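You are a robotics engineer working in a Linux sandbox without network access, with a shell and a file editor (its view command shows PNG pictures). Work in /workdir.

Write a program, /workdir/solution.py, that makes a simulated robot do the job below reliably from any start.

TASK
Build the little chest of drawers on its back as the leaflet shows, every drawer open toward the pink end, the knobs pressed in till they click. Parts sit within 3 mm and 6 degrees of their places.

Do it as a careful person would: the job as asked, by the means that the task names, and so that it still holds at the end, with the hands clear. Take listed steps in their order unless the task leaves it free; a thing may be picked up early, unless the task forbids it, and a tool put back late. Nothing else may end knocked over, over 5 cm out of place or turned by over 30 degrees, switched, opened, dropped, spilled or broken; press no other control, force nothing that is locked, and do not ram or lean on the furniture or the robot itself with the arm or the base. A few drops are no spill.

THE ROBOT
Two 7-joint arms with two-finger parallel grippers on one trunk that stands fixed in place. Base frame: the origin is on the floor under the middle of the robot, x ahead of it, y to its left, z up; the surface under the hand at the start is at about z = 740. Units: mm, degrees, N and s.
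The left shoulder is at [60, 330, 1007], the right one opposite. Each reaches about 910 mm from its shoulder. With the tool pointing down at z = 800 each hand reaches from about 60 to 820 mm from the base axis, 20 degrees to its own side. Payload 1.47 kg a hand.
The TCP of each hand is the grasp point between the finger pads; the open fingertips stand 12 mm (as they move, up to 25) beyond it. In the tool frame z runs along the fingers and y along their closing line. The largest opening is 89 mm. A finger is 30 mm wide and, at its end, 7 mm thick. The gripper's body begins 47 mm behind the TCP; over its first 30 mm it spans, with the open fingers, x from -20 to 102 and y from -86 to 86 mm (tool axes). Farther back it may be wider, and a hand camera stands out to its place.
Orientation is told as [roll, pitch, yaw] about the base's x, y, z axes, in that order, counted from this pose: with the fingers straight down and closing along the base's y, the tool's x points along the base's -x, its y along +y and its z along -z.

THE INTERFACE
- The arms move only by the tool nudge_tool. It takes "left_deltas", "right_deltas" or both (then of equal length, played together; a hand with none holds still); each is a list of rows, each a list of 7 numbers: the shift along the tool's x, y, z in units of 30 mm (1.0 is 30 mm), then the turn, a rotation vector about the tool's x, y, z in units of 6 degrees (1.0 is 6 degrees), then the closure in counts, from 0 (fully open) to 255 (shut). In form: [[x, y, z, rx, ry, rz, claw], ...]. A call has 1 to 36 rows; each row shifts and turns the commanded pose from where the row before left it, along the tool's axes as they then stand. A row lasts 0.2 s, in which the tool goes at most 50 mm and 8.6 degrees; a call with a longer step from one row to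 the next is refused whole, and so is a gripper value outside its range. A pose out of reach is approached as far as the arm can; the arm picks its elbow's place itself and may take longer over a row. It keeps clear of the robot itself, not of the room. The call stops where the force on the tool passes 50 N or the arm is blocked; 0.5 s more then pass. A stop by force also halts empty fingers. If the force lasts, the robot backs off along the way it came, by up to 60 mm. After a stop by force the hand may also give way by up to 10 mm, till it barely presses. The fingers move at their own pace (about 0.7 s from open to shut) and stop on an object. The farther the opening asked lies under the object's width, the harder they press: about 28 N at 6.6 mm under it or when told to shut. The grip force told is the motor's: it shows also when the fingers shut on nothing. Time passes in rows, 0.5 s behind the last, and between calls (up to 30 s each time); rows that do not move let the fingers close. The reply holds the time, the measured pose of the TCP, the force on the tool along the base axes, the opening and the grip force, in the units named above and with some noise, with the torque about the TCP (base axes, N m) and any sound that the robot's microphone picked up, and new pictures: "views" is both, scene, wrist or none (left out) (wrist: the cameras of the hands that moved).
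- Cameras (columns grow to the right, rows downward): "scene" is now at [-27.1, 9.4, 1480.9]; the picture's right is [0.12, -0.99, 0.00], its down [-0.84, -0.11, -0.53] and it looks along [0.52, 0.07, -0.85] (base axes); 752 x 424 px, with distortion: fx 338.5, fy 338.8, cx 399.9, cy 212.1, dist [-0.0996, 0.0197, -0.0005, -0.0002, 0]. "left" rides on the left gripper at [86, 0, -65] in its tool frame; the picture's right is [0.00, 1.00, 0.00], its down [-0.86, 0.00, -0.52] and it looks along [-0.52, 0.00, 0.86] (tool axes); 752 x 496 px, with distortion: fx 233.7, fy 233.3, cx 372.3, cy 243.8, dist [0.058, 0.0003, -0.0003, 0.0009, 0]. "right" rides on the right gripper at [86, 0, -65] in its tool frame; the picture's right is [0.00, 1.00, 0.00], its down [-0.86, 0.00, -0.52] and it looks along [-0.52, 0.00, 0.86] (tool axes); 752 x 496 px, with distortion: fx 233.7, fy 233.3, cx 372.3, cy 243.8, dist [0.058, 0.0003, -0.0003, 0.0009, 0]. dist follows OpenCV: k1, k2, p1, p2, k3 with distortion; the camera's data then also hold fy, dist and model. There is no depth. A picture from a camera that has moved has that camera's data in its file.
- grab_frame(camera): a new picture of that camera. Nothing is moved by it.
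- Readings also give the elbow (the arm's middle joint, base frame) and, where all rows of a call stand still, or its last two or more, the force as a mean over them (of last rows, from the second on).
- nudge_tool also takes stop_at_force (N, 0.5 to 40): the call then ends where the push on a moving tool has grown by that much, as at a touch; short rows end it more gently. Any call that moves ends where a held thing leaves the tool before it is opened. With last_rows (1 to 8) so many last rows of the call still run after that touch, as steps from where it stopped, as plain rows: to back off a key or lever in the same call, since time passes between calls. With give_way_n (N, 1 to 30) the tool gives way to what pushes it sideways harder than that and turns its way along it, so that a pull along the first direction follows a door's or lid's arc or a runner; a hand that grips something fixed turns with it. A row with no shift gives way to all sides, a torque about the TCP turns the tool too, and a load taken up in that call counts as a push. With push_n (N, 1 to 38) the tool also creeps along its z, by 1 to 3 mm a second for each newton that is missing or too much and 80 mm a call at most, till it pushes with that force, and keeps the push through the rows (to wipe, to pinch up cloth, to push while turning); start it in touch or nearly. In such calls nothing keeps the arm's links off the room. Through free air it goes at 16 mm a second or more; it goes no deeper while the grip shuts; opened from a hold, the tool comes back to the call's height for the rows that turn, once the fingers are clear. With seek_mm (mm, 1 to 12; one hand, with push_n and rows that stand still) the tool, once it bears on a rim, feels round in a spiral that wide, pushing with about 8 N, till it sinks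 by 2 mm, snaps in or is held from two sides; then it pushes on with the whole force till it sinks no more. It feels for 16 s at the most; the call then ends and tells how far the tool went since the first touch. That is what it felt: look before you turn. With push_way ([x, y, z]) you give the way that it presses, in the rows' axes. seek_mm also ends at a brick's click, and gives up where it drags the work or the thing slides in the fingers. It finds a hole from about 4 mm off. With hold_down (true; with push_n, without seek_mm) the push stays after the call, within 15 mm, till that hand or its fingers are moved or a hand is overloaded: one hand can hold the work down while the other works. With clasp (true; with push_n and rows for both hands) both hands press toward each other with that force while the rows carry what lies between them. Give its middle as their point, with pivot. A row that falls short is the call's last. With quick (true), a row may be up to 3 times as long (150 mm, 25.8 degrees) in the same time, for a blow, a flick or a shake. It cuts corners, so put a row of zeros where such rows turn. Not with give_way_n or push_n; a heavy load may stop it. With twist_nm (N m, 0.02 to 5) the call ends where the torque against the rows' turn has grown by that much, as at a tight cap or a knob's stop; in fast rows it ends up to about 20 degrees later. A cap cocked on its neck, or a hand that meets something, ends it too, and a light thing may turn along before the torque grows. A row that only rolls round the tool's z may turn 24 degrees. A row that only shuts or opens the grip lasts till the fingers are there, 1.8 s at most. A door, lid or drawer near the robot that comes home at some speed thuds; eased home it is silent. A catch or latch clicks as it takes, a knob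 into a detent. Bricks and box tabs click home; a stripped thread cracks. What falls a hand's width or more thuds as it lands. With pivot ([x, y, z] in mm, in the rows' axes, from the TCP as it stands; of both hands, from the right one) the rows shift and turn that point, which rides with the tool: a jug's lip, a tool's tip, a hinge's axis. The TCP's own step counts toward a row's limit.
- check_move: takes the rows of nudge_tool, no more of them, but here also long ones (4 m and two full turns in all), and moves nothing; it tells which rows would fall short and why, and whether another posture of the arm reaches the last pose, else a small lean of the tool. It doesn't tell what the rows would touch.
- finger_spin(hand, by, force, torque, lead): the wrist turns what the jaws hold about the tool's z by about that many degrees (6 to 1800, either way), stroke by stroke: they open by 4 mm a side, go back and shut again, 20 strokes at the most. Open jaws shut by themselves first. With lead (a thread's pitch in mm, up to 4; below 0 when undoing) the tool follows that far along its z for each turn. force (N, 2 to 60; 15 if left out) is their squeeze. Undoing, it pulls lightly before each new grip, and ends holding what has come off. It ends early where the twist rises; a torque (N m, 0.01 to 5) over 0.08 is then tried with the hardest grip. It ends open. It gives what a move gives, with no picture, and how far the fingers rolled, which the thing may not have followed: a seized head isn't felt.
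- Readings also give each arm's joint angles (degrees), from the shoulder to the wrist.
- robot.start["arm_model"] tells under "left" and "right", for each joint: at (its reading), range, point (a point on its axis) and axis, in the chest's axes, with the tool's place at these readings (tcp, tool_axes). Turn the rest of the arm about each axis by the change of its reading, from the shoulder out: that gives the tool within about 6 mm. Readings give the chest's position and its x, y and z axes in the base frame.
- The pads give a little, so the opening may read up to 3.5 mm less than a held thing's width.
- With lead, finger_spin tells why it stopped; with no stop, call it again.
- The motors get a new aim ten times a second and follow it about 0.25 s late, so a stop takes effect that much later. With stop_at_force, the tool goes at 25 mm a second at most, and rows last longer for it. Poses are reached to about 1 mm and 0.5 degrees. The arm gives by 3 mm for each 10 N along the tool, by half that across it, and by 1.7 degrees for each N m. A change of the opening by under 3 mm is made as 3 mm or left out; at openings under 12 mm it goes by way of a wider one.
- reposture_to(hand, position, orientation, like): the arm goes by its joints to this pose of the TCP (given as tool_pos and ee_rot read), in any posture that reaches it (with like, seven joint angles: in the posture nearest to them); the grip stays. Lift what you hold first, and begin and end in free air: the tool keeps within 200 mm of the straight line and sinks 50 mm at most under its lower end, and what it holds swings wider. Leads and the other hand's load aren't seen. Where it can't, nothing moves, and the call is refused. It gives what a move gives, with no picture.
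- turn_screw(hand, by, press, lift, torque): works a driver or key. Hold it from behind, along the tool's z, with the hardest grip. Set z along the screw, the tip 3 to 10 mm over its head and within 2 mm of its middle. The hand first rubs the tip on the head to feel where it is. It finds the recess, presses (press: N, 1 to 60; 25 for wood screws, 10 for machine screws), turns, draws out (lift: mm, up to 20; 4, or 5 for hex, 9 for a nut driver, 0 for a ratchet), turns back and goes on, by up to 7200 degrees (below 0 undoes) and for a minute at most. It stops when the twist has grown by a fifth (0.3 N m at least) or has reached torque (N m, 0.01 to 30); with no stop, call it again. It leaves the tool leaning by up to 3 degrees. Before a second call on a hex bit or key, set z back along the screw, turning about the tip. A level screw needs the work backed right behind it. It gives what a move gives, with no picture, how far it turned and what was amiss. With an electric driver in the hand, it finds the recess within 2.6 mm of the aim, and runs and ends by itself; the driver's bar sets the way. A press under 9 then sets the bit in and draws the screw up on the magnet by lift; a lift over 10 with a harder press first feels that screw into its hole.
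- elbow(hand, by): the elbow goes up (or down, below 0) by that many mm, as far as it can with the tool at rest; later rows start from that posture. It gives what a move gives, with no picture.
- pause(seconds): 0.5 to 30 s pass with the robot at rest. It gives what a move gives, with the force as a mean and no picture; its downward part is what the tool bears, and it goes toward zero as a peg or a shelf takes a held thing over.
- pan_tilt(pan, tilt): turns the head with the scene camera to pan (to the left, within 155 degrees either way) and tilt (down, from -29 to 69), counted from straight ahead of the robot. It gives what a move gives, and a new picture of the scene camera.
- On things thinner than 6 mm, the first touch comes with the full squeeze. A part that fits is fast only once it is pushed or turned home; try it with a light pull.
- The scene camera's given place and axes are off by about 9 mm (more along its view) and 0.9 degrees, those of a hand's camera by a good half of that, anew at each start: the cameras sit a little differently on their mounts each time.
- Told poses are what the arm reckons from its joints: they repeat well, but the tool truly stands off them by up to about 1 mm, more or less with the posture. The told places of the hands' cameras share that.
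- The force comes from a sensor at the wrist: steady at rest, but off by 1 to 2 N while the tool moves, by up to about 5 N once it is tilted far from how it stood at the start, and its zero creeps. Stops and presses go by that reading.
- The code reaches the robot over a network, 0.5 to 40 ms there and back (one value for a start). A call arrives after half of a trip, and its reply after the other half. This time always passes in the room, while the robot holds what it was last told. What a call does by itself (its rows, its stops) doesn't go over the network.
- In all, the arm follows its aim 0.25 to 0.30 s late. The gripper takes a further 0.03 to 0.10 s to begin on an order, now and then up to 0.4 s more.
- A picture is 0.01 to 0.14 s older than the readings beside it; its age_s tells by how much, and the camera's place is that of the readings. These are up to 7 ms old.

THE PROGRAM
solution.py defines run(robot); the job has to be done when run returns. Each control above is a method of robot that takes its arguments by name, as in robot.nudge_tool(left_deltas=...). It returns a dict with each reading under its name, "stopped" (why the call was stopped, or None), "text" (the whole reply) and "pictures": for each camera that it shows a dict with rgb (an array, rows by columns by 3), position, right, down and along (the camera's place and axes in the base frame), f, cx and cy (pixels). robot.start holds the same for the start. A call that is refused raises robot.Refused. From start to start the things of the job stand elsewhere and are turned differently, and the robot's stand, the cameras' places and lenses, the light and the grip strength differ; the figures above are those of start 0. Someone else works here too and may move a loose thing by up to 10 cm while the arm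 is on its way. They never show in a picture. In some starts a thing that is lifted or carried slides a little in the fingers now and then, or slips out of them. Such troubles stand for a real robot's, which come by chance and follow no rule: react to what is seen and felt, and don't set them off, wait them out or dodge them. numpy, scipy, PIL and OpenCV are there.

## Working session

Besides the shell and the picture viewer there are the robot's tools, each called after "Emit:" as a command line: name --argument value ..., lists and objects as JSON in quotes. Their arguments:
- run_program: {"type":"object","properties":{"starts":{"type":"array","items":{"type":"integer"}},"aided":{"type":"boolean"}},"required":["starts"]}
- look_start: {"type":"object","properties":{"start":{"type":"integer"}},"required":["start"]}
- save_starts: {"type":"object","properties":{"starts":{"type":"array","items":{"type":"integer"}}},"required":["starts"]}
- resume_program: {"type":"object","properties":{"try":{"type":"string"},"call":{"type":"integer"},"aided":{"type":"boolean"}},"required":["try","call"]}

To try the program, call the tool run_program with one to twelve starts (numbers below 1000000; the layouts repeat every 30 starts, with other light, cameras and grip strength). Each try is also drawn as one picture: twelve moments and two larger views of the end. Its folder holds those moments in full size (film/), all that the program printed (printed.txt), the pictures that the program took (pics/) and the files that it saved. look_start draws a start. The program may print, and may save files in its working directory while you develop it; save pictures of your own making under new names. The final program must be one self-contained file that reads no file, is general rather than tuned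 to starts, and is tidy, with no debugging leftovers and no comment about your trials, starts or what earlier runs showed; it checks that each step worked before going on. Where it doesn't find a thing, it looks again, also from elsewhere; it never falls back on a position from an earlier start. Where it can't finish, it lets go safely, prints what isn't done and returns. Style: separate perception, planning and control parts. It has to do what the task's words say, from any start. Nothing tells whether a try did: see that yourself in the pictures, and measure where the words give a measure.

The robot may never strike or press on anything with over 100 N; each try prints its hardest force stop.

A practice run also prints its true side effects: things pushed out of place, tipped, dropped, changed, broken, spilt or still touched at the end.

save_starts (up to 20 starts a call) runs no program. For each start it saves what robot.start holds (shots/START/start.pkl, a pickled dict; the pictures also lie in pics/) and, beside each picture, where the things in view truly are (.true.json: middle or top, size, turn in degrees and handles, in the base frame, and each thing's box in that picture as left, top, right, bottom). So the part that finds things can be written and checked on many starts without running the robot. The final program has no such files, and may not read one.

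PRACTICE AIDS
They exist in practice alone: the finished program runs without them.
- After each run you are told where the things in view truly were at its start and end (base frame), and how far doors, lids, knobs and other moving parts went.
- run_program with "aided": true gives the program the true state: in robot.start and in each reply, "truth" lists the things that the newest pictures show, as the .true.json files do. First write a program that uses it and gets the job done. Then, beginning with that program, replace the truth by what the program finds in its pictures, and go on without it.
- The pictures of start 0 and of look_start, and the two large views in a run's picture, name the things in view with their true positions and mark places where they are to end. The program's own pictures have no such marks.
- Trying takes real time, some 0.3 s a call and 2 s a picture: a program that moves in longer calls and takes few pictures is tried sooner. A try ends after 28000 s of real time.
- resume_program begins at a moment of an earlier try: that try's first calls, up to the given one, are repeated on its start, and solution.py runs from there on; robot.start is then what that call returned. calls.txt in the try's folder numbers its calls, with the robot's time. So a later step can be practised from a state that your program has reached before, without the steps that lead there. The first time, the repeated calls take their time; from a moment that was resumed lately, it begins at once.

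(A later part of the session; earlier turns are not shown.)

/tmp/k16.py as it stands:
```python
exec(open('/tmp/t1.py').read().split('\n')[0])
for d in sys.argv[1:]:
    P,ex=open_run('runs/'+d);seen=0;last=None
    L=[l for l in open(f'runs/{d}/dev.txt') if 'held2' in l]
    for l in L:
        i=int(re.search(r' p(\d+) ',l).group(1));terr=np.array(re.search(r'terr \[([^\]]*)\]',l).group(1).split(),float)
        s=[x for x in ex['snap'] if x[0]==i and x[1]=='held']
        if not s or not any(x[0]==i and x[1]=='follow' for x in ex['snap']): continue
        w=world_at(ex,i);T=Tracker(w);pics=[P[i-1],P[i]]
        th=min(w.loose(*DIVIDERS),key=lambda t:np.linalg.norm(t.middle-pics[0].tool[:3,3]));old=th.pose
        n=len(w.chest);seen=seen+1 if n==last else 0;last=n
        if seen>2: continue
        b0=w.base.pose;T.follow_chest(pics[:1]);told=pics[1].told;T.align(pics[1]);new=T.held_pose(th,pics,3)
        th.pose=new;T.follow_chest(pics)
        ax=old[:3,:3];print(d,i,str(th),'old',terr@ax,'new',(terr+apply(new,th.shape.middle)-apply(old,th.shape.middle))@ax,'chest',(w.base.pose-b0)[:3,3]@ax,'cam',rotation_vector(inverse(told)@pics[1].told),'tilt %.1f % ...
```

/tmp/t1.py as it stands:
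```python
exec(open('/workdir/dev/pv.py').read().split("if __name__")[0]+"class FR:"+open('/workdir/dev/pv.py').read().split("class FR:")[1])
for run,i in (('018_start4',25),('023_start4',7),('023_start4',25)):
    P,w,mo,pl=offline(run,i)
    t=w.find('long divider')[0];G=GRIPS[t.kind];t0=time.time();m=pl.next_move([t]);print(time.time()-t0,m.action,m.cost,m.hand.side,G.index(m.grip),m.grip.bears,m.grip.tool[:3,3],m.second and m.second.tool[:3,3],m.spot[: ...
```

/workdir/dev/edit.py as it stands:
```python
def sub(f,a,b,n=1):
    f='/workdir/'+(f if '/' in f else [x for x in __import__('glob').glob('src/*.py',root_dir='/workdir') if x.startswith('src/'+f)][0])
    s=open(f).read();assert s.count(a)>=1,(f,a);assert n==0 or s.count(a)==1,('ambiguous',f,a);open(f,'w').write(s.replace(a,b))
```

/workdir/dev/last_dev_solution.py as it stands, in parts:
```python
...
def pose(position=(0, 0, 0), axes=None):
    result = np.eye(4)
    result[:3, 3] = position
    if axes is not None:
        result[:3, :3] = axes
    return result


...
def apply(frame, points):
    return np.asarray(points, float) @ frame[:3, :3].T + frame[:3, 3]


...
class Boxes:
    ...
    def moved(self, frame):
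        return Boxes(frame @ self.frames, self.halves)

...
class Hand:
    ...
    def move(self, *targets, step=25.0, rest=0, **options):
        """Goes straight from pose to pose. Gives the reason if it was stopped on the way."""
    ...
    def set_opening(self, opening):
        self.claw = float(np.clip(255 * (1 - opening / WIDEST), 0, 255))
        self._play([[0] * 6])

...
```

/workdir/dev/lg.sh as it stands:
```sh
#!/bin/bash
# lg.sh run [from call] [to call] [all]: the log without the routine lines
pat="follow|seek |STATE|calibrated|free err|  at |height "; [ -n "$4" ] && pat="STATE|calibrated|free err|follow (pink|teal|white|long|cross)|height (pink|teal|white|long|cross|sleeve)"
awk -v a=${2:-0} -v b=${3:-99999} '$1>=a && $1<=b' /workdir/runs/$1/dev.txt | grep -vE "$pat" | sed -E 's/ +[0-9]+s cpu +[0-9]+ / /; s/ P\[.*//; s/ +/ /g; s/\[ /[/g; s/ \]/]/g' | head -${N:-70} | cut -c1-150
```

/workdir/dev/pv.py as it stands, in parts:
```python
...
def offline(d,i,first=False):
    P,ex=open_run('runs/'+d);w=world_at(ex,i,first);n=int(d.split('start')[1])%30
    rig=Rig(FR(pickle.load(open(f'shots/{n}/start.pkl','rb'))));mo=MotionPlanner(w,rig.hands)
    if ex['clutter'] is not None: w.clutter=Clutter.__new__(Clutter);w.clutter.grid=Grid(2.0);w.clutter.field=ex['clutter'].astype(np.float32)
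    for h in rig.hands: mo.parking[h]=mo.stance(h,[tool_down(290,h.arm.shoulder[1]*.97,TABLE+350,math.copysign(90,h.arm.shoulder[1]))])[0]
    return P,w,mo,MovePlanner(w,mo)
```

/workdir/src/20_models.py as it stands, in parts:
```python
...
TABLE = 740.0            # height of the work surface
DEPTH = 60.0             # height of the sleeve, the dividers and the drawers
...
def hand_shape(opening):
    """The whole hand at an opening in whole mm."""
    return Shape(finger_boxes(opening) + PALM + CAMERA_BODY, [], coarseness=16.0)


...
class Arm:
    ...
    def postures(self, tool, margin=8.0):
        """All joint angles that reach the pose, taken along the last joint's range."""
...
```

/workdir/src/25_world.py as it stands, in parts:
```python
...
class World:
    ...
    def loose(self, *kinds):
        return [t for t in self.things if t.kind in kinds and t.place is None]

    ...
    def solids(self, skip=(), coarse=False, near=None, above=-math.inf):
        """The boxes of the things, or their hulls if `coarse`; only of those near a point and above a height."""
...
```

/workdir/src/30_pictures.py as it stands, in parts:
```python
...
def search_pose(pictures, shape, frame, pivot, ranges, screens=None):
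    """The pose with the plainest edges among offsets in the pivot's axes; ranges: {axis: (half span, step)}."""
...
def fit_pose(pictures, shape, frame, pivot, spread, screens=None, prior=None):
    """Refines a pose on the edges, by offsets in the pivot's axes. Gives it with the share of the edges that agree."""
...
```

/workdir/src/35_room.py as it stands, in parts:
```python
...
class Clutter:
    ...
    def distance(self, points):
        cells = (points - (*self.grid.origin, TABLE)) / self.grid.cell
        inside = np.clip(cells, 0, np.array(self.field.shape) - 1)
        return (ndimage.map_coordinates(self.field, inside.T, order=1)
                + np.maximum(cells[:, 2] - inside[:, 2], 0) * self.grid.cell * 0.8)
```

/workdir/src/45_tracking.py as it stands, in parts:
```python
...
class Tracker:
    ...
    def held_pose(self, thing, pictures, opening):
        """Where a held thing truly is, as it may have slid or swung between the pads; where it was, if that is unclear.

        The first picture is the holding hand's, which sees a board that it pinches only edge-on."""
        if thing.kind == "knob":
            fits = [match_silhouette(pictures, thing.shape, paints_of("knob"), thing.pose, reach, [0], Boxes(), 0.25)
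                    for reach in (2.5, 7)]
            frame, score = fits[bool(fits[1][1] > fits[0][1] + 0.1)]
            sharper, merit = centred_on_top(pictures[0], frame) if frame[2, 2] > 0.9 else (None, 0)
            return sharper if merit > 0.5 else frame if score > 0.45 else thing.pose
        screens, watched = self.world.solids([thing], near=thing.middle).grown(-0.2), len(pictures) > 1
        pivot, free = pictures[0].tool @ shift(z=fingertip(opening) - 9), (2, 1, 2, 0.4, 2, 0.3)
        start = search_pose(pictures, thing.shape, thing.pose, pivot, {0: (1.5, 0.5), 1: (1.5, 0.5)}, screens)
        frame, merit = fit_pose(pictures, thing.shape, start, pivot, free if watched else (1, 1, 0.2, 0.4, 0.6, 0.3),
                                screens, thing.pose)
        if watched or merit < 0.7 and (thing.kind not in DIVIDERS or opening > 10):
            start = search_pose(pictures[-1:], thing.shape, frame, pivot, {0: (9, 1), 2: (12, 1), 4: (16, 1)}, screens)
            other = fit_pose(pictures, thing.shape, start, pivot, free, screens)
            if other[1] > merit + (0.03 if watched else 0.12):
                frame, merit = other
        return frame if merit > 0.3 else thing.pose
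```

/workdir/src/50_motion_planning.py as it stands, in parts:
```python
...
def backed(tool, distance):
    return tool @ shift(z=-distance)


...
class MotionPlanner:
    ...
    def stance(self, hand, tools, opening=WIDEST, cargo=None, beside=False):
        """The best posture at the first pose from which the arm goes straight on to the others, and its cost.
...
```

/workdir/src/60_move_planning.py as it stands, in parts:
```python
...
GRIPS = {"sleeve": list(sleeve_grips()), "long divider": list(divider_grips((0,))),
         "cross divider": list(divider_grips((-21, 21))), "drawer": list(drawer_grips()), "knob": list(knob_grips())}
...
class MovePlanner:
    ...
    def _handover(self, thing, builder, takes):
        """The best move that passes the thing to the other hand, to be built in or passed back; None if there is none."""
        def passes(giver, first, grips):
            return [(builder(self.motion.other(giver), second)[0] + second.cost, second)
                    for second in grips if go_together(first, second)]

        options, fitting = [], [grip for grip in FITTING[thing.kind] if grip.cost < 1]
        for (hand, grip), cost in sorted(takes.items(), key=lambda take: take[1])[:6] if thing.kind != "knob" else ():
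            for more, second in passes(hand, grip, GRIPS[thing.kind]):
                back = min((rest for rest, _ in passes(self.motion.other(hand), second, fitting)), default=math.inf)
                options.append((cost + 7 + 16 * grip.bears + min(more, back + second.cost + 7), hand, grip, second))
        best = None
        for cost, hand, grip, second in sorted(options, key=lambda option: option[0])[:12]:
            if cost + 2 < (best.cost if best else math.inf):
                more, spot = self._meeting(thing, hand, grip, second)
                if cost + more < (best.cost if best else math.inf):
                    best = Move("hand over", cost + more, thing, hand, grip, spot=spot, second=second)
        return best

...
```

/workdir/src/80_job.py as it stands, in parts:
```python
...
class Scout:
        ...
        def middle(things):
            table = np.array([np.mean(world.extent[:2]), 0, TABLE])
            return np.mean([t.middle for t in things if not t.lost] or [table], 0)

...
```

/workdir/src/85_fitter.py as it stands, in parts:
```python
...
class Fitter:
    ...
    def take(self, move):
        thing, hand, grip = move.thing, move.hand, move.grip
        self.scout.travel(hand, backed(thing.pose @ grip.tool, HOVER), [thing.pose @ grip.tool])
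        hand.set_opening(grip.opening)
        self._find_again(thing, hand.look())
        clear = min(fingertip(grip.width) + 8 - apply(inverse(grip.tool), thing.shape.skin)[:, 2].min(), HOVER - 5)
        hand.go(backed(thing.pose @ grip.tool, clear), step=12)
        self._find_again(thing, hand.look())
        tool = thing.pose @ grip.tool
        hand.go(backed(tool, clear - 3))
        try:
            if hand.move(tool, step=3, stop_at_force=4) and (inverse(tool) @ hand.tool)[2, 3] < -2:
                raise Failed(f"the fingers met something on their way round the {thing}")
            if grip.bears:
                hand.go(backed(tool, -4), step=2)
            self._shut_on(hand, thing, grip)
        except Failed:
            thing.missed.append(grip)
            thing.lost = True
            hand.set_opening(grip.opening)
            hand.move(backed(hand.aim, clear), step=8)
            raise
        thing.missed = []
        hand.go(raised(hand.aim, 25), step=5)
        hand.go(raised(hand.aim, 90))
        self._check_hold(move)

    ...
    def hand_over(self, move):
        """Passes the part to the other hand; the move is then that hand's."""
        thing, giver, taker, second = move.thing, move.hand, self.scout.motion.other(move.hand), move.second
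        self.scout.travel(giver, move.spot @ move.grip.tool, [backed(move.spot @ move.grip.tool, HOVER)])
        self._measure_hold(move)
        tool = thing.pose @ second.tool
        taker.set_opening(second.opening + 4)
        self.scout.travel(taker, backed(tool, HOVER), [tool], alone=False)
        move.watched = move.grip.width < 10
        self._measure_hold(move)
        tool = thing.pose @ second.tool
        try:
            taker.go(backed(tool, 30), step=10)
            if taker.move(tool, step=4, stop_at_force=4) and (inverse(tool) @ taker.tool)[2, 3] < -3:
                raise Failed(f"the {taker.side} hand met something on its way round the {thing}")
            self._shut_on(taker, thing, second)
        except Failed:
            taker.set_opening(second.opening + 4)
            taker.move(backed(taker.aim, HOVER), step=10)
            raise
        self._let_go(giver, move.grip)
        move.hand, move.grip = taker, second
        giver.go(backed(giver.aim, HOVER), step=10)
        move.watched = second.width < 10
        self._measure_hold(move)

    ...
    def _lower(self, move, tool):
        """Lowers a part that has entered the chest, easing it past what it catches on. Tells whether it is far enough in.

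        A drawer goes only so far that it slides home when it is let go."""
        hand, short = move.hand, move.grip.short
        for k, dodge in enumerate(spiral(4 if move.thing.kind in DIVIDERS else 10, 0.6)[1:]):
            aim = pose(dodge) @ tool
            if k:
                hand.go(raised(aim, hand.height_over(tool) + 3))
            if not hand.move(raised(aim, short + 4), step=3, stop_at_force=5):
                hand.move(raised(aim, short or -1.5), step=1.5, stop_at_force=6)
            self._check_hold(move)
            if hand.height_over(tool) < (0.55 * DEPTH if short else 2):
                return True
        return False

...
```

```bash
cd /workdir; N=95 dev/lg.sh 040_start10 55 296 | cut -c1-170 | awk 'NR<=75'
```

```text
 59 p20 PLAN build in long divider [588.86 351.03 776.] left g1 c0.0 place [0. 0.] 90
 68 p22 shut 3.1 g24.9
 77 p24 held2 long divider d[-0.54 0.66 13.56 -0.02 -0.04 -0.03] terr [-2.62 2.86 -2.57] -0.4
 80 p26 held2 long divider d[0.11 0.38 0.57 -0.08 -0.02 -0.12] terr [-3.55 2.28 -3.54] -0.3
 83 p26 guard 5 stop err[-0.54 0.15 51.33 0.04 -0.1 0.06] F[-0.3 -0.3 0.2]
 85 p26 guard 5 stop err[0.31 -0.15 51.03 0.04 -0.1 0.06] F[-0.3 -0.3 -0.2]
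 87 p26 guard 5 stop err[-0.46 -0.13 49.33 0.04 -0.1 0.06] F[-0.6 0. -0.1]
 90 p28 held2 long divider d[0.63 -0.42 0.27 -0.04 2.43 0.07] terr [-2.81 1.79 -3.1] 0.1
 93 p28 guard 5 stop err[0.42 0.72 45.34 -0.1 -0.2 -0.14] F[-0.4 -0.2 -0.2]
 95 p28 guard 5 stop err[0.67 0.51 33.44 -0.28 -0.32 -0.05] F[0. -0.1 0.2]
 97 p28 guard 5 stop err[-0.19 0.14 33.84 0.05 0.06 -0.03] F[-1.3 -0.2 0.4]
 100 p30 held2 long divider d[-0.02 0.27 5.39 -0.41 17.04 0.54] terr [-2.67 1.21 -3.98] -0.1
 103 p30 guard 5 stop err[1.38 0.57 38.97 -0.27 -0.09 -0.1] F[-0.6 0.6 2.1]
 105 p30 guard 5 stop err[0.93 0.67 34.67 -0.27 -0.09 -0.1] F[0. 0.4 1.4]
 107 p30 guard 5 stop err[0.86 -0.5 33.97 -0.27 -0.09 -0.1] F[0.1 0.1 1.4]
 110 p32 held2 long divider d[-6.18 -0.82 1.81 -1.41 18.91 -0.5] terr [-0.39 0.9 0.15] -0.0
 131 p35 shut 0.0 g23.1
 133 p35 guard 4 stop err[0.19 0.25 1.15 0.01 -0.22 -0.] F[0.2 -0.2 -0.1]
 134 p35 press 12 {'rows': 12} d[1.8 1. -0.4] F[-1.6 -2.7 12.6]
 135 p35 press 2 {'rows': 6} d[-1.2 -0.1 0.3] F[1.3 1.2 2.5]
 136 p35 PLAN build in cross divider [626.49 349.75 776.] left g2 c0.0 place [0. 21.5] 0
 146 p37 shut 2.8 g24.7
 155 p39 held2 cross divider d[1.22 0.08 -2.05 0.25 0.02 -0.02] terr [0.28 0.21 2.36] 0.2
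 158 p41 held2 cross divider d[0.05 -0.01 0.33 0.01 0.4 0.02] terr [0.35 -0.58 1.58] 0.2
 162 p41 guard 6 stop err[-0.13 -0.05 3.56 0.03 -0.17 -0.27] F[-0.6 0.2 0.7]
 165 p41 guard 6 stop err[-0.19 0.44 3.46 0.03 -0.17 -0.27] F[-0.6 0.2 0.5]
 169 p42 PLAN build in cross divider [662.17 349.85 775.99] left g0 c0.0 place [0. -21.5] 0
 180 p44 shut 2.8 g24.9
 189 p46 held2 cross divider d[1.38 0.11 -2.43 0.12 0.12 -0.03] terr [-0.13 -0.34 2.64] 0.0
 192 p48 held2 cross divider d[0.17 0.17 0.13 -0.01 0.35 0.1] terr [0.26 -0.81 2.09] -0.1
 194 p48 guard 3 stop err[0. 0.29 5.15 0.15 0.01 -0.19] F[-0.8 -0.1 1.]
 197 p50 held2 cross divider d[-0.02 -0.28 -0.4 0.08 -0.3 -0.03] terr [0.01 0.12 2.73] 0.5
 199 p50 guard 3 stop err[0.13 0.02 5.55 0.24 0.21 -0.06] F[-0.5 -0.1 0.8]
 202 p52 held2 cross divider d[0.02 0.19 0.46 0.01 -0.18 -0.06] terr [0.88 0.2 1.86] 0.5
 204 p52 guard 3 stop err[0.46 0.32 3.88 0.01 0.21 0.1] F[-0.4 0.4 -0.6]
 207 p54 held2 cross divider d[0.29 -0.27 -0.02 0.01 -0. 0.] terr [0.51 0.33 2.52] 0.5
 209 p54 guard 3 stop err[-0.25 -0.18 5.5 0.01 -0.02 0.11] F[-0.2 -0.3 0.5]
 212 p56 held2 cross divider d[-0.38 0.36 -0.26 -0.08 -0.15 0.03] terr [0.05 -0.65 1.8] 0.5
 214 p56 guard 3 stop err[-0.12 0.49 5.36 -0.04 -0.17 0.03] F[-0.8 0.3 1.5]
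 217 p58 held2 cross divider d[0.06 -0.05 0.11 0.02 -0.39 0.02] terr [-0.08 0.35 1.72] 0.5
 221 p58 guard 6 stop err[0.56 -0.32 4.15 0.08 -0.07 0.01] F[-0.9 0. 0.6]
 224 p58 guard 6 stop err[0.6 0.17 4.15 0.08 -0.07 0.01] F[-0.8 0.6 1.]
 227 p58 guard 6 stop err[0.54 -0.5 4.05 0.08 -0.07 0.01] F[-0.9 0.5 0.3]
 230 p60 held2 cross divider d[0.08 0.11 0.08 -0.05 0.15 0.05] terr [0.68 -0.12 2.2] 0.4
 232 p60 guard 3 stop err[-0.56 -0.3 5.07 0.18 0.09 -0.23] F[-1. 0.6 0.2]
 235 p62 held2 cross divider d[-0.05 0.15 -0.22 0.01 -0.17 0.01] terr [0.51 -0.19 1.97] 0.4
 237 p62 guard 3 stop err[-0.09 -0.31 5.28 0.27 0.22 0.11] F[-0.7 0.1 0.4]
 240 p64 held2 cross divider d[0.08 -0.08 0.18 0.03 -0.15 0.01] terr [0.2 -0.36 2.05] -0.1
 244 p64 guard 6 stop err[-0.83 -0.53 3.6 0.08 -0. -0.15] F[-0.3 0.3 0.3]
 247 p64 guard 6 stop err[-0.39 0.07 3.8 0.08 -0. -0.15] F[-0.6 0.5 0.]
 250 p64 guard 6 stop err[-0.95 -0.4 4. 0.08 -0. -0.15] F[-0.5 -0.1 -0.1]
 253 p66 held2 cross divider d[-0.01 -0.04 0.13 0.02 -0.06 0.02] terr [0.2 0.23 2.3] 0.4
 255 p66 guard 3 stop err[-0.23 -0.25 5.57 -0.19 -0. 0.11] F[-0.9 0.2 0.6]
 258 p68 held2 cross divider d[-0.07 -0.33 -0.16 0.02 -0.3 -0.04] terr [0.22 0.15 2.15] -0.1
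 260 p68 guard 3 stop err[-0.22 -0.48 5.32 0.1 0.14 0.04] F[-0.3 0.5 -0.1]
 263 p70 held2 cross divider d[0.21 0.16 0.13 -0.05 0.24 -0.03] terr [0.21 -0.25 1.61] -0.4
 265 p70 guard 3 stop err[-0.5 -0.35 5.08 0.22 0.1 0.25] F[-0.5 0.4 0.4]
 268 p72 held2 cross divider d[-0.12 -0.08 -0.12 -0.02 -0.3 -0.01] terr [-0.15 0.22 1.73] -0.4
 270 p72 guard 3 stop err[-0.19 -0.9 5.5 -0.07 0.4 -0.08] F[-0.5 0.1 0.4]
 273 p74 held2 cross divider d[-0.35 -0.07 -0.03 0.05 0.11 0.03] terr [0.17 0.02 1.81] 0.1
 277 p74 guard 6 stop err[-0.08 -1.38 3.91 -0.26 -0.06 0.12] F[-0.5 0. -0.1]
 280 p74 guard 6 stop err[0.47 -1.78 3.91 -0.26 -0.06 0.12] F[-0.4 0.4 0.8]
 283 p74 guard 6 stop err[1. -1.35 4.11 0.15 0.06 0.12] F[-1.1 0.2 0.3]
 286 p76 held2 cross divider d[0.54 0.16 0.08 0. 0.14 -0.07] terr [0.77 -0.51 1.72] -0.3
 288 p76 guard 3 stop err[0.3 -1.97 4.73 -0.12 0.29 -0.06] F[-0.3 0. 1.]
 291 p78 held2 cross divider d[-0.18 0.08 -0.27 -0.04 -0.14 0.01] terr [0.26 0.03 2.34] -0.3
 293 p78 guard 3 stop err[-0.13 -2.14 5.8 0.12 0.06 -0.24] F[-0.8 0.4 0.4]
 293 p78 FAILED the cross divider does not go in
 294 p78 shut 2.8 g25.2
 296 p78 PLAN hand over cross divider [552.07 173.79 854.84] left g0 c16.0 spot [442. -21.21 918.79] HANDOVER g20
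```

```bash
cd /workdir; python3 dev/pv.py 040_start10 23,25,27,29,24,26,28,30 2 280,170,470,450
```

```text
(no output)
```

View /workdir/v/a.png

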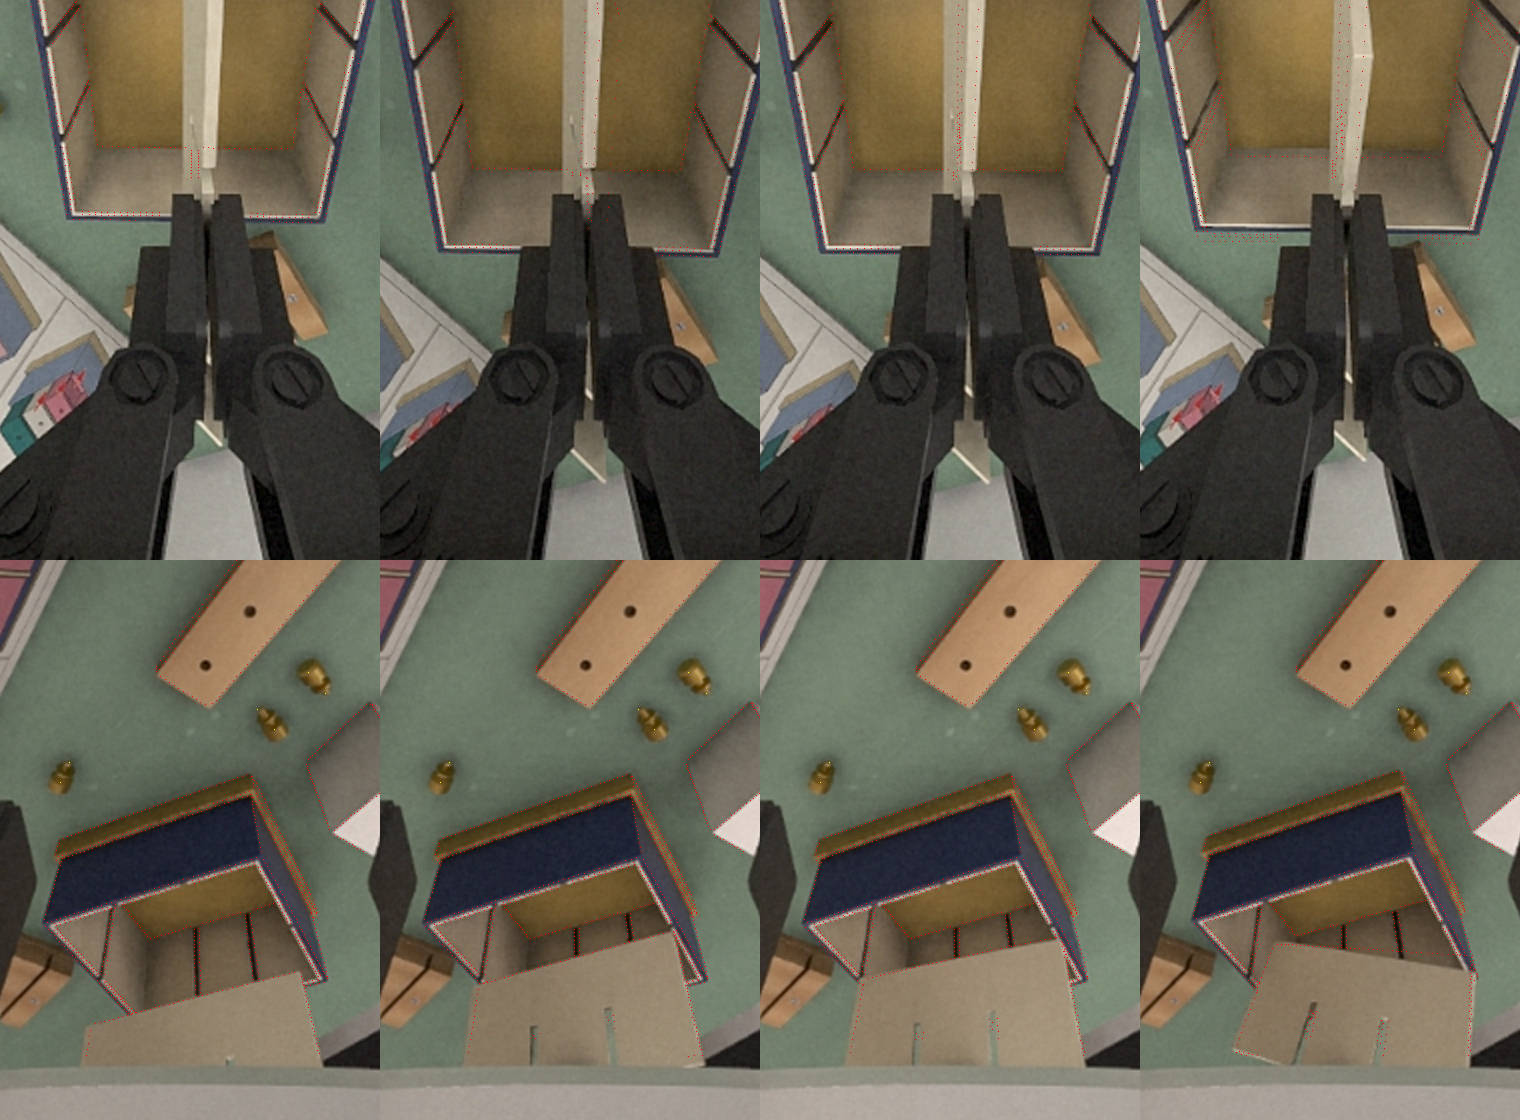

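```bash
cd /workdir; python3 - <<'E'
exec(open('/workdir/dev/edit.py').read())
sub('45','''            start = search_pose(pictures[-1:], thing.shape, frame, pivot, {0: (9, 1), 2: (12, 1), 4: (16, 1)}, screens)
            other = fit_pose(pictures, thing.shape, start, pivot, free, screens)
            if other[1] > merit + (0.03 if watched else 0.12):
                frame, merit = other
''','''            starts = [search_pose(pictures[-1:], thing.shape, frame, pivot, {0: (9, 1), 2: (15, 1), 4: (16, 1)}, screens)]
            if watched:     # a board that has slid to the fingertips may hang askew
                rolled = search_pose(pictures[:1], thing.shape, starts[0], pivot, {1: (2, 0.5), 3: (12, 1)}, screens)
                starts.append(search_pose(pictures, thing.shape, rolled, pivot, {0: (3, 1), 2: (6, 1), 3: (2, 1)}, screens))
            for start in starts:
                other = fit_pose(pictures, thing.shape, start, pivot, free, screens)
                if other[1] > merit + (0.03 if watched else 0.12):
                    frame, merit = other
''')
sub('85','(0.55 * DEPTH if short else 2)','(0.55 * DEPTH if short else 4)')
sub('85','''        except Failed:
            taker.set_opening(second.opening + 4)
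''','''        except Failed:
            thing.missed.append(second)
            taker.set_opening(second.opening + 4)
''')
sub('85','''        move.hand, move.grip = taker, second
''','''        move.hand, move.grip, thing.missed = taker, second, []
        thing.troubles += 1
''')
sub('60','''            return [(builder(self.motion.other(giver), second)[0] + second.cost, second)
''','''            return [(builder(self.motion.other(giver), second)[0] + second.cost + 6 * thing.missed.count(second), second)
''')
sub('60','''                options.append((cost + 7 + 16 * grip.bears + min(more, back + second.cost + 7), hand, grip, second))''',
'''                back += second.cost + 6 * thing.missed.count(second) + 7
                options.append((cost + 7 + 16 * grip.bears + min(more, back), hand, grip, second))''')
E
sed -i "s/'tilt %.1f %.1f'%(math.degrees(old\[2,0\]),math.degrees(new\[2,0\]))/'tilt %.1f %.1f roll %.1f'%(math.degrees(old[2,0]),math.degrees(new[2,0]),math.degrees(new[2,1]))/" /tmp/k16.py; python3 /tmp/k16.py 040_start10 040_start13 040_start7 040_start14 | cut -d' ' -f1-4,5- | sed 's/chest.*tilt/tilt/'
```

```text
040_start10 24 long divider old [-1.2  -3.69 -2.57] new [-0.48 -1.01 -0.18] tilt -0.1 0.2 roll 4.9
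040_start10 26 long divider old [-0.25 -4.21 -3.54] new [ 0.45 -1.21 -0.33] tilt -0.2 0.4 roll 4.9
040_start10 28 long divider old [-0.28 -3.33 -3.09] new [ 0.05 -0.49 -0.04] tilt 2.5 4.0 roll 4.8
040_start10 39 cross divider old [-0.14 -0.32  2.36] new [ 1.09 -0.32  0.57] tilt -0.0 -0.3 roll 0.1
040_start10 41 cross divider old [-0.6   0.33  1.57] new [ 0.92  0.44 -0.24] tilt -0.4 -0.4 roll 0.1
040_start10 46 cross divider old [-0.06  0.35  2.64] new [1.   0.48 0.52] tilt -0.0 -0.2 roll -0.3
040_start10 48 cross divider old [-0.64  0.56  2.09] new [ 0.34  0.91 -1.1 ] tilt -0.4 0.4 roll -0.4
040_start10 50 cross divider old [ 0.07 -0.11  2.73] new [1.6  0.2  0.27] tilt 0.3 0.6 roll -0.1
040_start13 24 long divider old [0.34 0.39 0.89] new [ 0.49  0.42 -0.19] tilt 0.0 0.3 roll 0.3
040_start13 26 long divider old [-0.19 -0.09  0.81] new [ 0.58 -0.09  0.62] tilt 0.1 0.3 roll 0.1
040_start13 33 cross divider old [-1.88  0.42  2.82] new [-0.03  0.5   0.48] tilt 0.6 0.7 roll 0.1
040_start13 35 cross divider old [-2.68  1.36  3.14] new [-0.99  1.41  0.41] tilt -0.2 0.2 roll 0.3
040_start13 37 cross divider old [-2.68  0.42  3.05] new [-0.24  0.51  0.62] tilt 0.1 -0.2 roll 0.3
040_start7 27 long divider old [ 0.4  -1.21  0.34] new [ 0.99 -1.21 -0.07] tilt 0.3 0.2 roll 0.5
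040_start7 29 long divider old [-0.15 -0.86 -0.  ] new [ 0.5  -1.   -0.82] tilt 0.3 0.3 roll 0.4
040_start7 36 cross divider old [ 0.48 -1.38  0.01] new [ 0.55 -1.4  -0.56] tilt -0.7 -0.4 roll 0.2
040_start7 38 cross divider old [ 0.83 -1.67  0.72] new [ 0.55 -1.67 -0.21] tilt 0.0 0.3 roll 0.1
040_start7 43 cross divider old [-0.32  1.11  0.4 ] new [-0.32  1.19  0.31] tilt 0.3 0.3 roll -0.2
040_start7 45 cross divider old [-0.55  1.19 -0.21] new [-0.44  1.33 -0.5 ] tilt -0.1 -0.2 roll -0.0
040_start14 24 long divider old [1.02 0.7  0.54] new [ 0.41  0.69 -0.63] tilt -0.3 -0.3 roll -0.5
040_start14 26 long divider old [0.71 0.11 1.27] new [0.7  0.12 1.31] tilt 0.4 0.6 roll -0.2
040_start14 33 cross divider old [0.08 0.55 1.03] new [-0.95  0.46  1.64] tilt -0.2 0.1 roll -0.3
040_start14 35 cross divider old [0.02 0.35 1.02] new [-0.1   0.38  0.92] tilt 0.2 0.5 roll 0.0
040_start14 40 cross divider old [0.75 1.04 0.98] new [1.21 0.94 1.44] tilt 0.4 -0.6 roll -0.4
040_start14 42 cross divider old [-0.19  0.31  0.99] new [-0.09  0.32 -0.31] tilt -0.3 -0.7 roll 0.1
```

```bash
cd /workdir; cat > /tmp/k10.py <<'E'
exec(open('/tmp/t1.py').read().split('\n')[0])
np.set_printoptions(precision=1,suppress=True,linewidth=200)
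P,w,mo,pl=offline('040_start14',122);k=w.loose('knob')[0];k.lost=False;print(k.middle,k.pose[:3,2],w.rack.middle,w.rack.shape.boxes.moved(w.rack.pose).distance(k.middle[None]),w.fixtures.distance(k.middle[None]))
for n,g in enumerate(GRIPS['knob']):
    T=k.pose@g.tool
    if T[2,2]>-.5: continue
    sk=hand_shape(round(g.opening)).skin;pts=apply(T,sk)
    if pts[:,2].min()<TABLE-.5: continue
    d=w.fixtures.distance(pts);j=d.argmin();r=w.solids([k]).distance(pts);m=r.argmin();c=w.clutter.distance(pts)
    if d[j]<-25: continue
    st=[round(float(mo.stance(h,[backed(T,60),T],g.opening)[1]),1) for h in mo.hands]
    print(n,T[:3,2],'fix',round(d[j],1),sk[j],'things',round(r[m],1),sk[m],'clutter',round(c.min(),1),st,len(mo.hands[0].arm.postures(T)))
E
python3 /tmp/k10.py; python3 dev/pv.py 040_start14 121,122 1
```

```text
[741.1 285.8 747. ] [0.1 1.  0. ] [676.5 300.  750. ] [8.1] [23.7]
0 [-0.  -0.1 -1. ] fix -9.6 [  9.   65.5 -37.3] things -9.9 [  0.  -27.   17.7] clutter 34.3 [0.2, inf] 103
1 [-0.  -0.1 -1. ] fix -7.7 [  9.   63.1 -37.1] things -9.8 [  0.  -23.5  17.9] clutter 35.4 [0.2, inf] 103
2 [ 0.  0. -1.] fix -5.4 [  9.   63.5 -37.1] things -8.9 [  8.5 -24.   17.9] clutter 48.0 [0.0, inf] 106
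3 [ 0.   0.2 -1. ] fix -4.1 [  9.   63.5 -37.1] things -9.3 [ -8.5 -24.   17.9] clutter 48.8 [0.0, inf] 107
4 [-0.  -0.2 -1. ] fix -6.2 [  9.   63.5 -37.1] things -9.3 [  8.5 -24.   17.9] clutter 45.3 [0.0, inf] 105
5 [ 0.1  0.5 -0.9] fix -3.6 [ -9.   63.5 -37.1] things -9.7 [ -8.5 -24.   17.9] clutter 64.0 [0.0, inf] 111
6 [ 0.1  0.7 -0.7] fix -5.7 [ -9.   63.5 -37.1] things -9.4 [ -8.5 -24.   17.9] clutter 67.3 [0.0, inf] 101
7 [-0. -0. -1.] fix -6.2 [ -9.  -63.5 -37.1] things -8.9 [ 8.5 18.  17.9] clutter 44.6 [0.0, inf] 104
8 [-0.  -0.2 -1. ] fix -6.2 [ -9.  -63.5 -37.1] things -9.3 [-8.5 24.  17.9] clutter 45.3 [0.0, inf] 105
9 [ 0.   0.2 -1. ] fix -4.1 [ -9.  -63.5 -37.1] things -9.3 [ 8.5 24.  17.9] clutter 48.8 [0.0, inf] 107
10 [-0.1 -0.5 -0.9] fix -10.5 [ -9.  -63.5 -37.1] things -9.7 [-8.5 24.  17.9] clutter 31.5 [inf, inf] 105
11 [-0.1 -0.7 -0.7] fix -10.5 [  0.  -63.5 -37.1] things -9.4 [-8.5 24.  17.9] clutter 22.3 [inf, inf] 16
12 [-0.  0. -1.] fix -6.2 [ -9.   64.8 -37.2] things -9.1 [  8.5 -26.   17.8] clutter 36.2 [0.0, inf] 102
13 [-0.1  0.2 -1. ] fix -5.9 [ -9.   64.8 -37.2] things -9.4 [ -8.5 -26.   17.8] clutter 36.8 [0.1, inf] 95
14 [ 0.1 -0.2 -1. ] fix -3.4 [ -9.   64.8 -37.2] things -9.4 [  8.5 -26.   17.8] clutter 37.1 [0.0, inf] 120
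15 [-0.2  0.4 -0.9] fix -13.3 [ -9.   64.8 -37.2] things -9.5 [ -8.5 -26.   17.8] clutter 39.4 [inf, inf] 0
16 [-0.3  0.6 -0.7] fix -20.6 [ -9.   64.8 -37.2] things -9.3 [ -8.5 -26.   17.8] clutter 42.5 [inf, inf] 0
17 [ 0. -0. -1.] fix -4.6 [  9.  -64.8 -37.2] things -9.1 [ 8.5 26.  17.8] clutter 36.4 [0.0, inf] 107
18 [ 0.1 -0.2 -1. ] fix -3.4 [  9.  -64.8 -37.2] things -9.4 [-8.5 26.  17.8] clutter 37.1 [0.0, inf] 120
19 [-0.1  0.2 -1. ] fix -5.9 [  9.  -64.8 -37.2] things -9.4 [ 8.5 20.  17.8] clutter 36.8 [0.1, inf] 95
20 [ 0.2 -0.4 -0.9] fix 2.4 [  8.5 -26.   17.8] things -9.5 [-8.5 20.  17.8] clutter 40.2 [inf, inf] 146
21 [ 0.3 -0.6 -0.7] fix 3.7 [ -8.5 -26.   17.8] things -9.3 [-8.5 20.  17.8] clutter 44.2 [inf, inf] 169
22 [ 0.  0. -1.] fix -1.4 [15.  20.  24.8] things -8.8 [  0.  -26.   17.8] clutter 56.3 [0.0, inf] 110
23 [ 0.1  0.2 -1. ] fix -5.1 [15.  20.  24.8] things -9.4 [ -8.5 -26.   17.8] clutter 61.2 [0.0, inf] 120
24 [-0.1 -0.2 -1. ] fix 0.4 [  9.   64.8 -37.2] things -9.4 [  8.5 -26.   17.8] clutter 41.1 [inf, inf] 96
25 [ 0.3  0.4 -0.9] fix 0.1 [15.  20.  24.8] things -9.5 [ -8.5 -26.   17.8] clutter 63.5 [0.0, inf] 153
26 [ 0.4  0.5 -0.7] fix 4.3 [15.  20.  24.8] things -9.3 [ -8.5 -26.   17.8] clutter 65.7 [0.0, inf] 190
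27 [-0. -0. -1.] fix -1.7 [-15.  -20.   24.8] things -9.1 [ 8.5 20.  17.8] clutter 64.0 [0.0, inf] 100
28 [-0.1 -0.2 -1. ] fix 0.4 [ -9.  -64.8 -37.2] things -9.4 [-8.5 26.  17.8] clutter 59.3 [inf, inf] 96
29 [ 0.1  0.2 -1. ] fix -5.1 [-15.  -20.   24.8] things -9.4 [ 8.5 26.  17.8] clutter 61.2 [0.0, inf] 120
30 [-0.3 -0.4 -0.9] fix -10.8 [ -9.  -64.8 -37.2] things -9.5 [-8.5 26.  17.8] clutter 39.1 [inf, inf] 0
31 [-0.4 -0.5 -0.7] fix -20.8 [ -9.  -64.8 -66.1] things -9.3 [-8.5 26.  17.8] clutter 20.8 [inf, inf] 0
32 [-0.  0. -1.] fix 5.2 [-15.   22.   24.6] things -3.7 [  8.5 -28.   17.6] clutter 65.3 [3.2, inf] 67
33 [-0.2  0.  -1. ] fix 5.2 [-57.  17. -73.] things -7.5 [15.  15.  24.6] clutter 62.6 [inf, inf] 0
34 [ 0.2 -0.  -1. ] fix -1.9 [-15.   22.   24.6] things -0.5 [ 15.  -22.    9.6] clutter 63.4 [1.6, inf] 100
35 [-0.5  0.1 -0.9] fix -23.1 [-57.  17. -73.] things -5.1 [  0.  -22.   24.6] clutter 39.4 [inf, inf] 0
38 [ 0.2 -0.  -1. ] fix -12.3 [104. -18. -60.] things -0.5 [-15.   22.    9.6] clutter 63.4 [0.0, inf] 130
40 [ 0.5 -0.1 -0.9] fix 4.2 [ 15.  -22.   24.6] things -4.2 [-15.   22.    9.6] clutter 65.7 [0.0, inf] 188
41 [ 0.7 -0.1 -0.7] fix 9.1 [ 15.  -22.   24.6] things -5.4 [-15.   22.    9.6] clutter 67.9 [0.1, inf] 204
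42 [-0.  0. -1.] fix -3.2 [-15.   22.5  24.6] things -9.1 [  8.5 -28.5  17.6] clutter 46.5 [0.5, inf] 70
43 [-0.2  0.1 -1. ] fix 5.5 [-15.   22.5  24.6] things -8.8 [  0.  -28.5  17.6] clutter 47.3 [inf, inf] 0
44 [ 0.2 -0.1 -1. ] fix -8.7 [-15.   22.5  24.6] things -4.0 [ 15.  -22.5   9.6] clutter 50.8 [0.1, inf] 90
45 [-0.4  0.2 -0.9] fix -19.8 [-57.  17. -73.] things -8.3 [  0.  -22.5  24.6] clutter 32.1 [inf, inf] 0
47 [ 0. -0. -1.] fix -20.9 [104. -18. -60.] things -8.5 [-8.5 28.5 17.6] clutter 50.1 [0.0, inf] 110
48 [ 0.2 -0.1 -1. ] fix -8.7 [ 15.  -22.5  24.6] things -4.0 [-15.   22.5   9.6] clutter 50.8 [0.1, inf] 129
50 [ 0.4 -0.2 -0.9] fix -3.0 [ 15.  -22.5  24.6] things -5.5 [-15.   15.5   9.6] clutter 63.0 [0.0, inf] 184
51 [ 0.6 -0.4 -0.7] fix 1.7 [ 15.  -22.5  24.6] things -7.6 [-15.   22.5   9.6] clutter 64.7 [0.8, inf] 117
52 [-0. -0. -1.] fix 5.4 [-15.  -22.5  24.6] things -9.1 [ 8.5 22.5 17.6] clutter 70.0 [2.2, inf] 55
53 [-0.2 -0.1 -1. ] fix 7.3 [-57. -17. -73.] things -8.8 [ 0.  22.5 17.6] clutter 59.2 [inf, inf] 0
54 [ 0.2  0.1 -1. ] fix -1.4 [-15.  -22.5  24.6] things -4.0 [15.  15.5  9.6] clutter 72.8 [0.9, inf] 76
55 [-0.4 -0.1 -0.9] fix -20.4 [-57. -17. -73.] things -8.3 [ 0.  15.5 24.6] clutter 29.1 [inf, inf] 0
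57 [ 0.  0. -1.] fix -23.0 [104.  18. -60.] things -8.5 [ -8.5 -28.5  17.6] clutter 43.4 [0.0, inf] 112
58 [ 0.2  0.1 -1. ] fix -9.5 [104.  18. -60.] things -4.0 [-15.  -22.5   9.6] clutter 58.8 [0.0, inf] 131
60 [ 0.4  0.1 -0.9] fix 4.6 [15.  22.5 24.6] things -5.5 [-15.  -22.5   9.6] clutter 75.3 [0.0, inf] 198
61 [ 0.6  0.2 -0.7] fix 9.5 [15.  22.5 24.6] things -7.6 [-15.  -22.5   9.6] clutter 77.8 [0.1, inf] 109
70 [-0.  -0.1 -1. ] fix -3.2 [  9.   62.1 -37. ] things -9.8 [  0. -22.  18.] clutter 55.6 [0.0, inf] 108
71 [-0.  -0.1 -1. ] fix -3.2 [ -9.  -62.1 -37. ] things -9.8 [ 0. 22. 18.] clutter 55.6 [0.0, inf] 108
```

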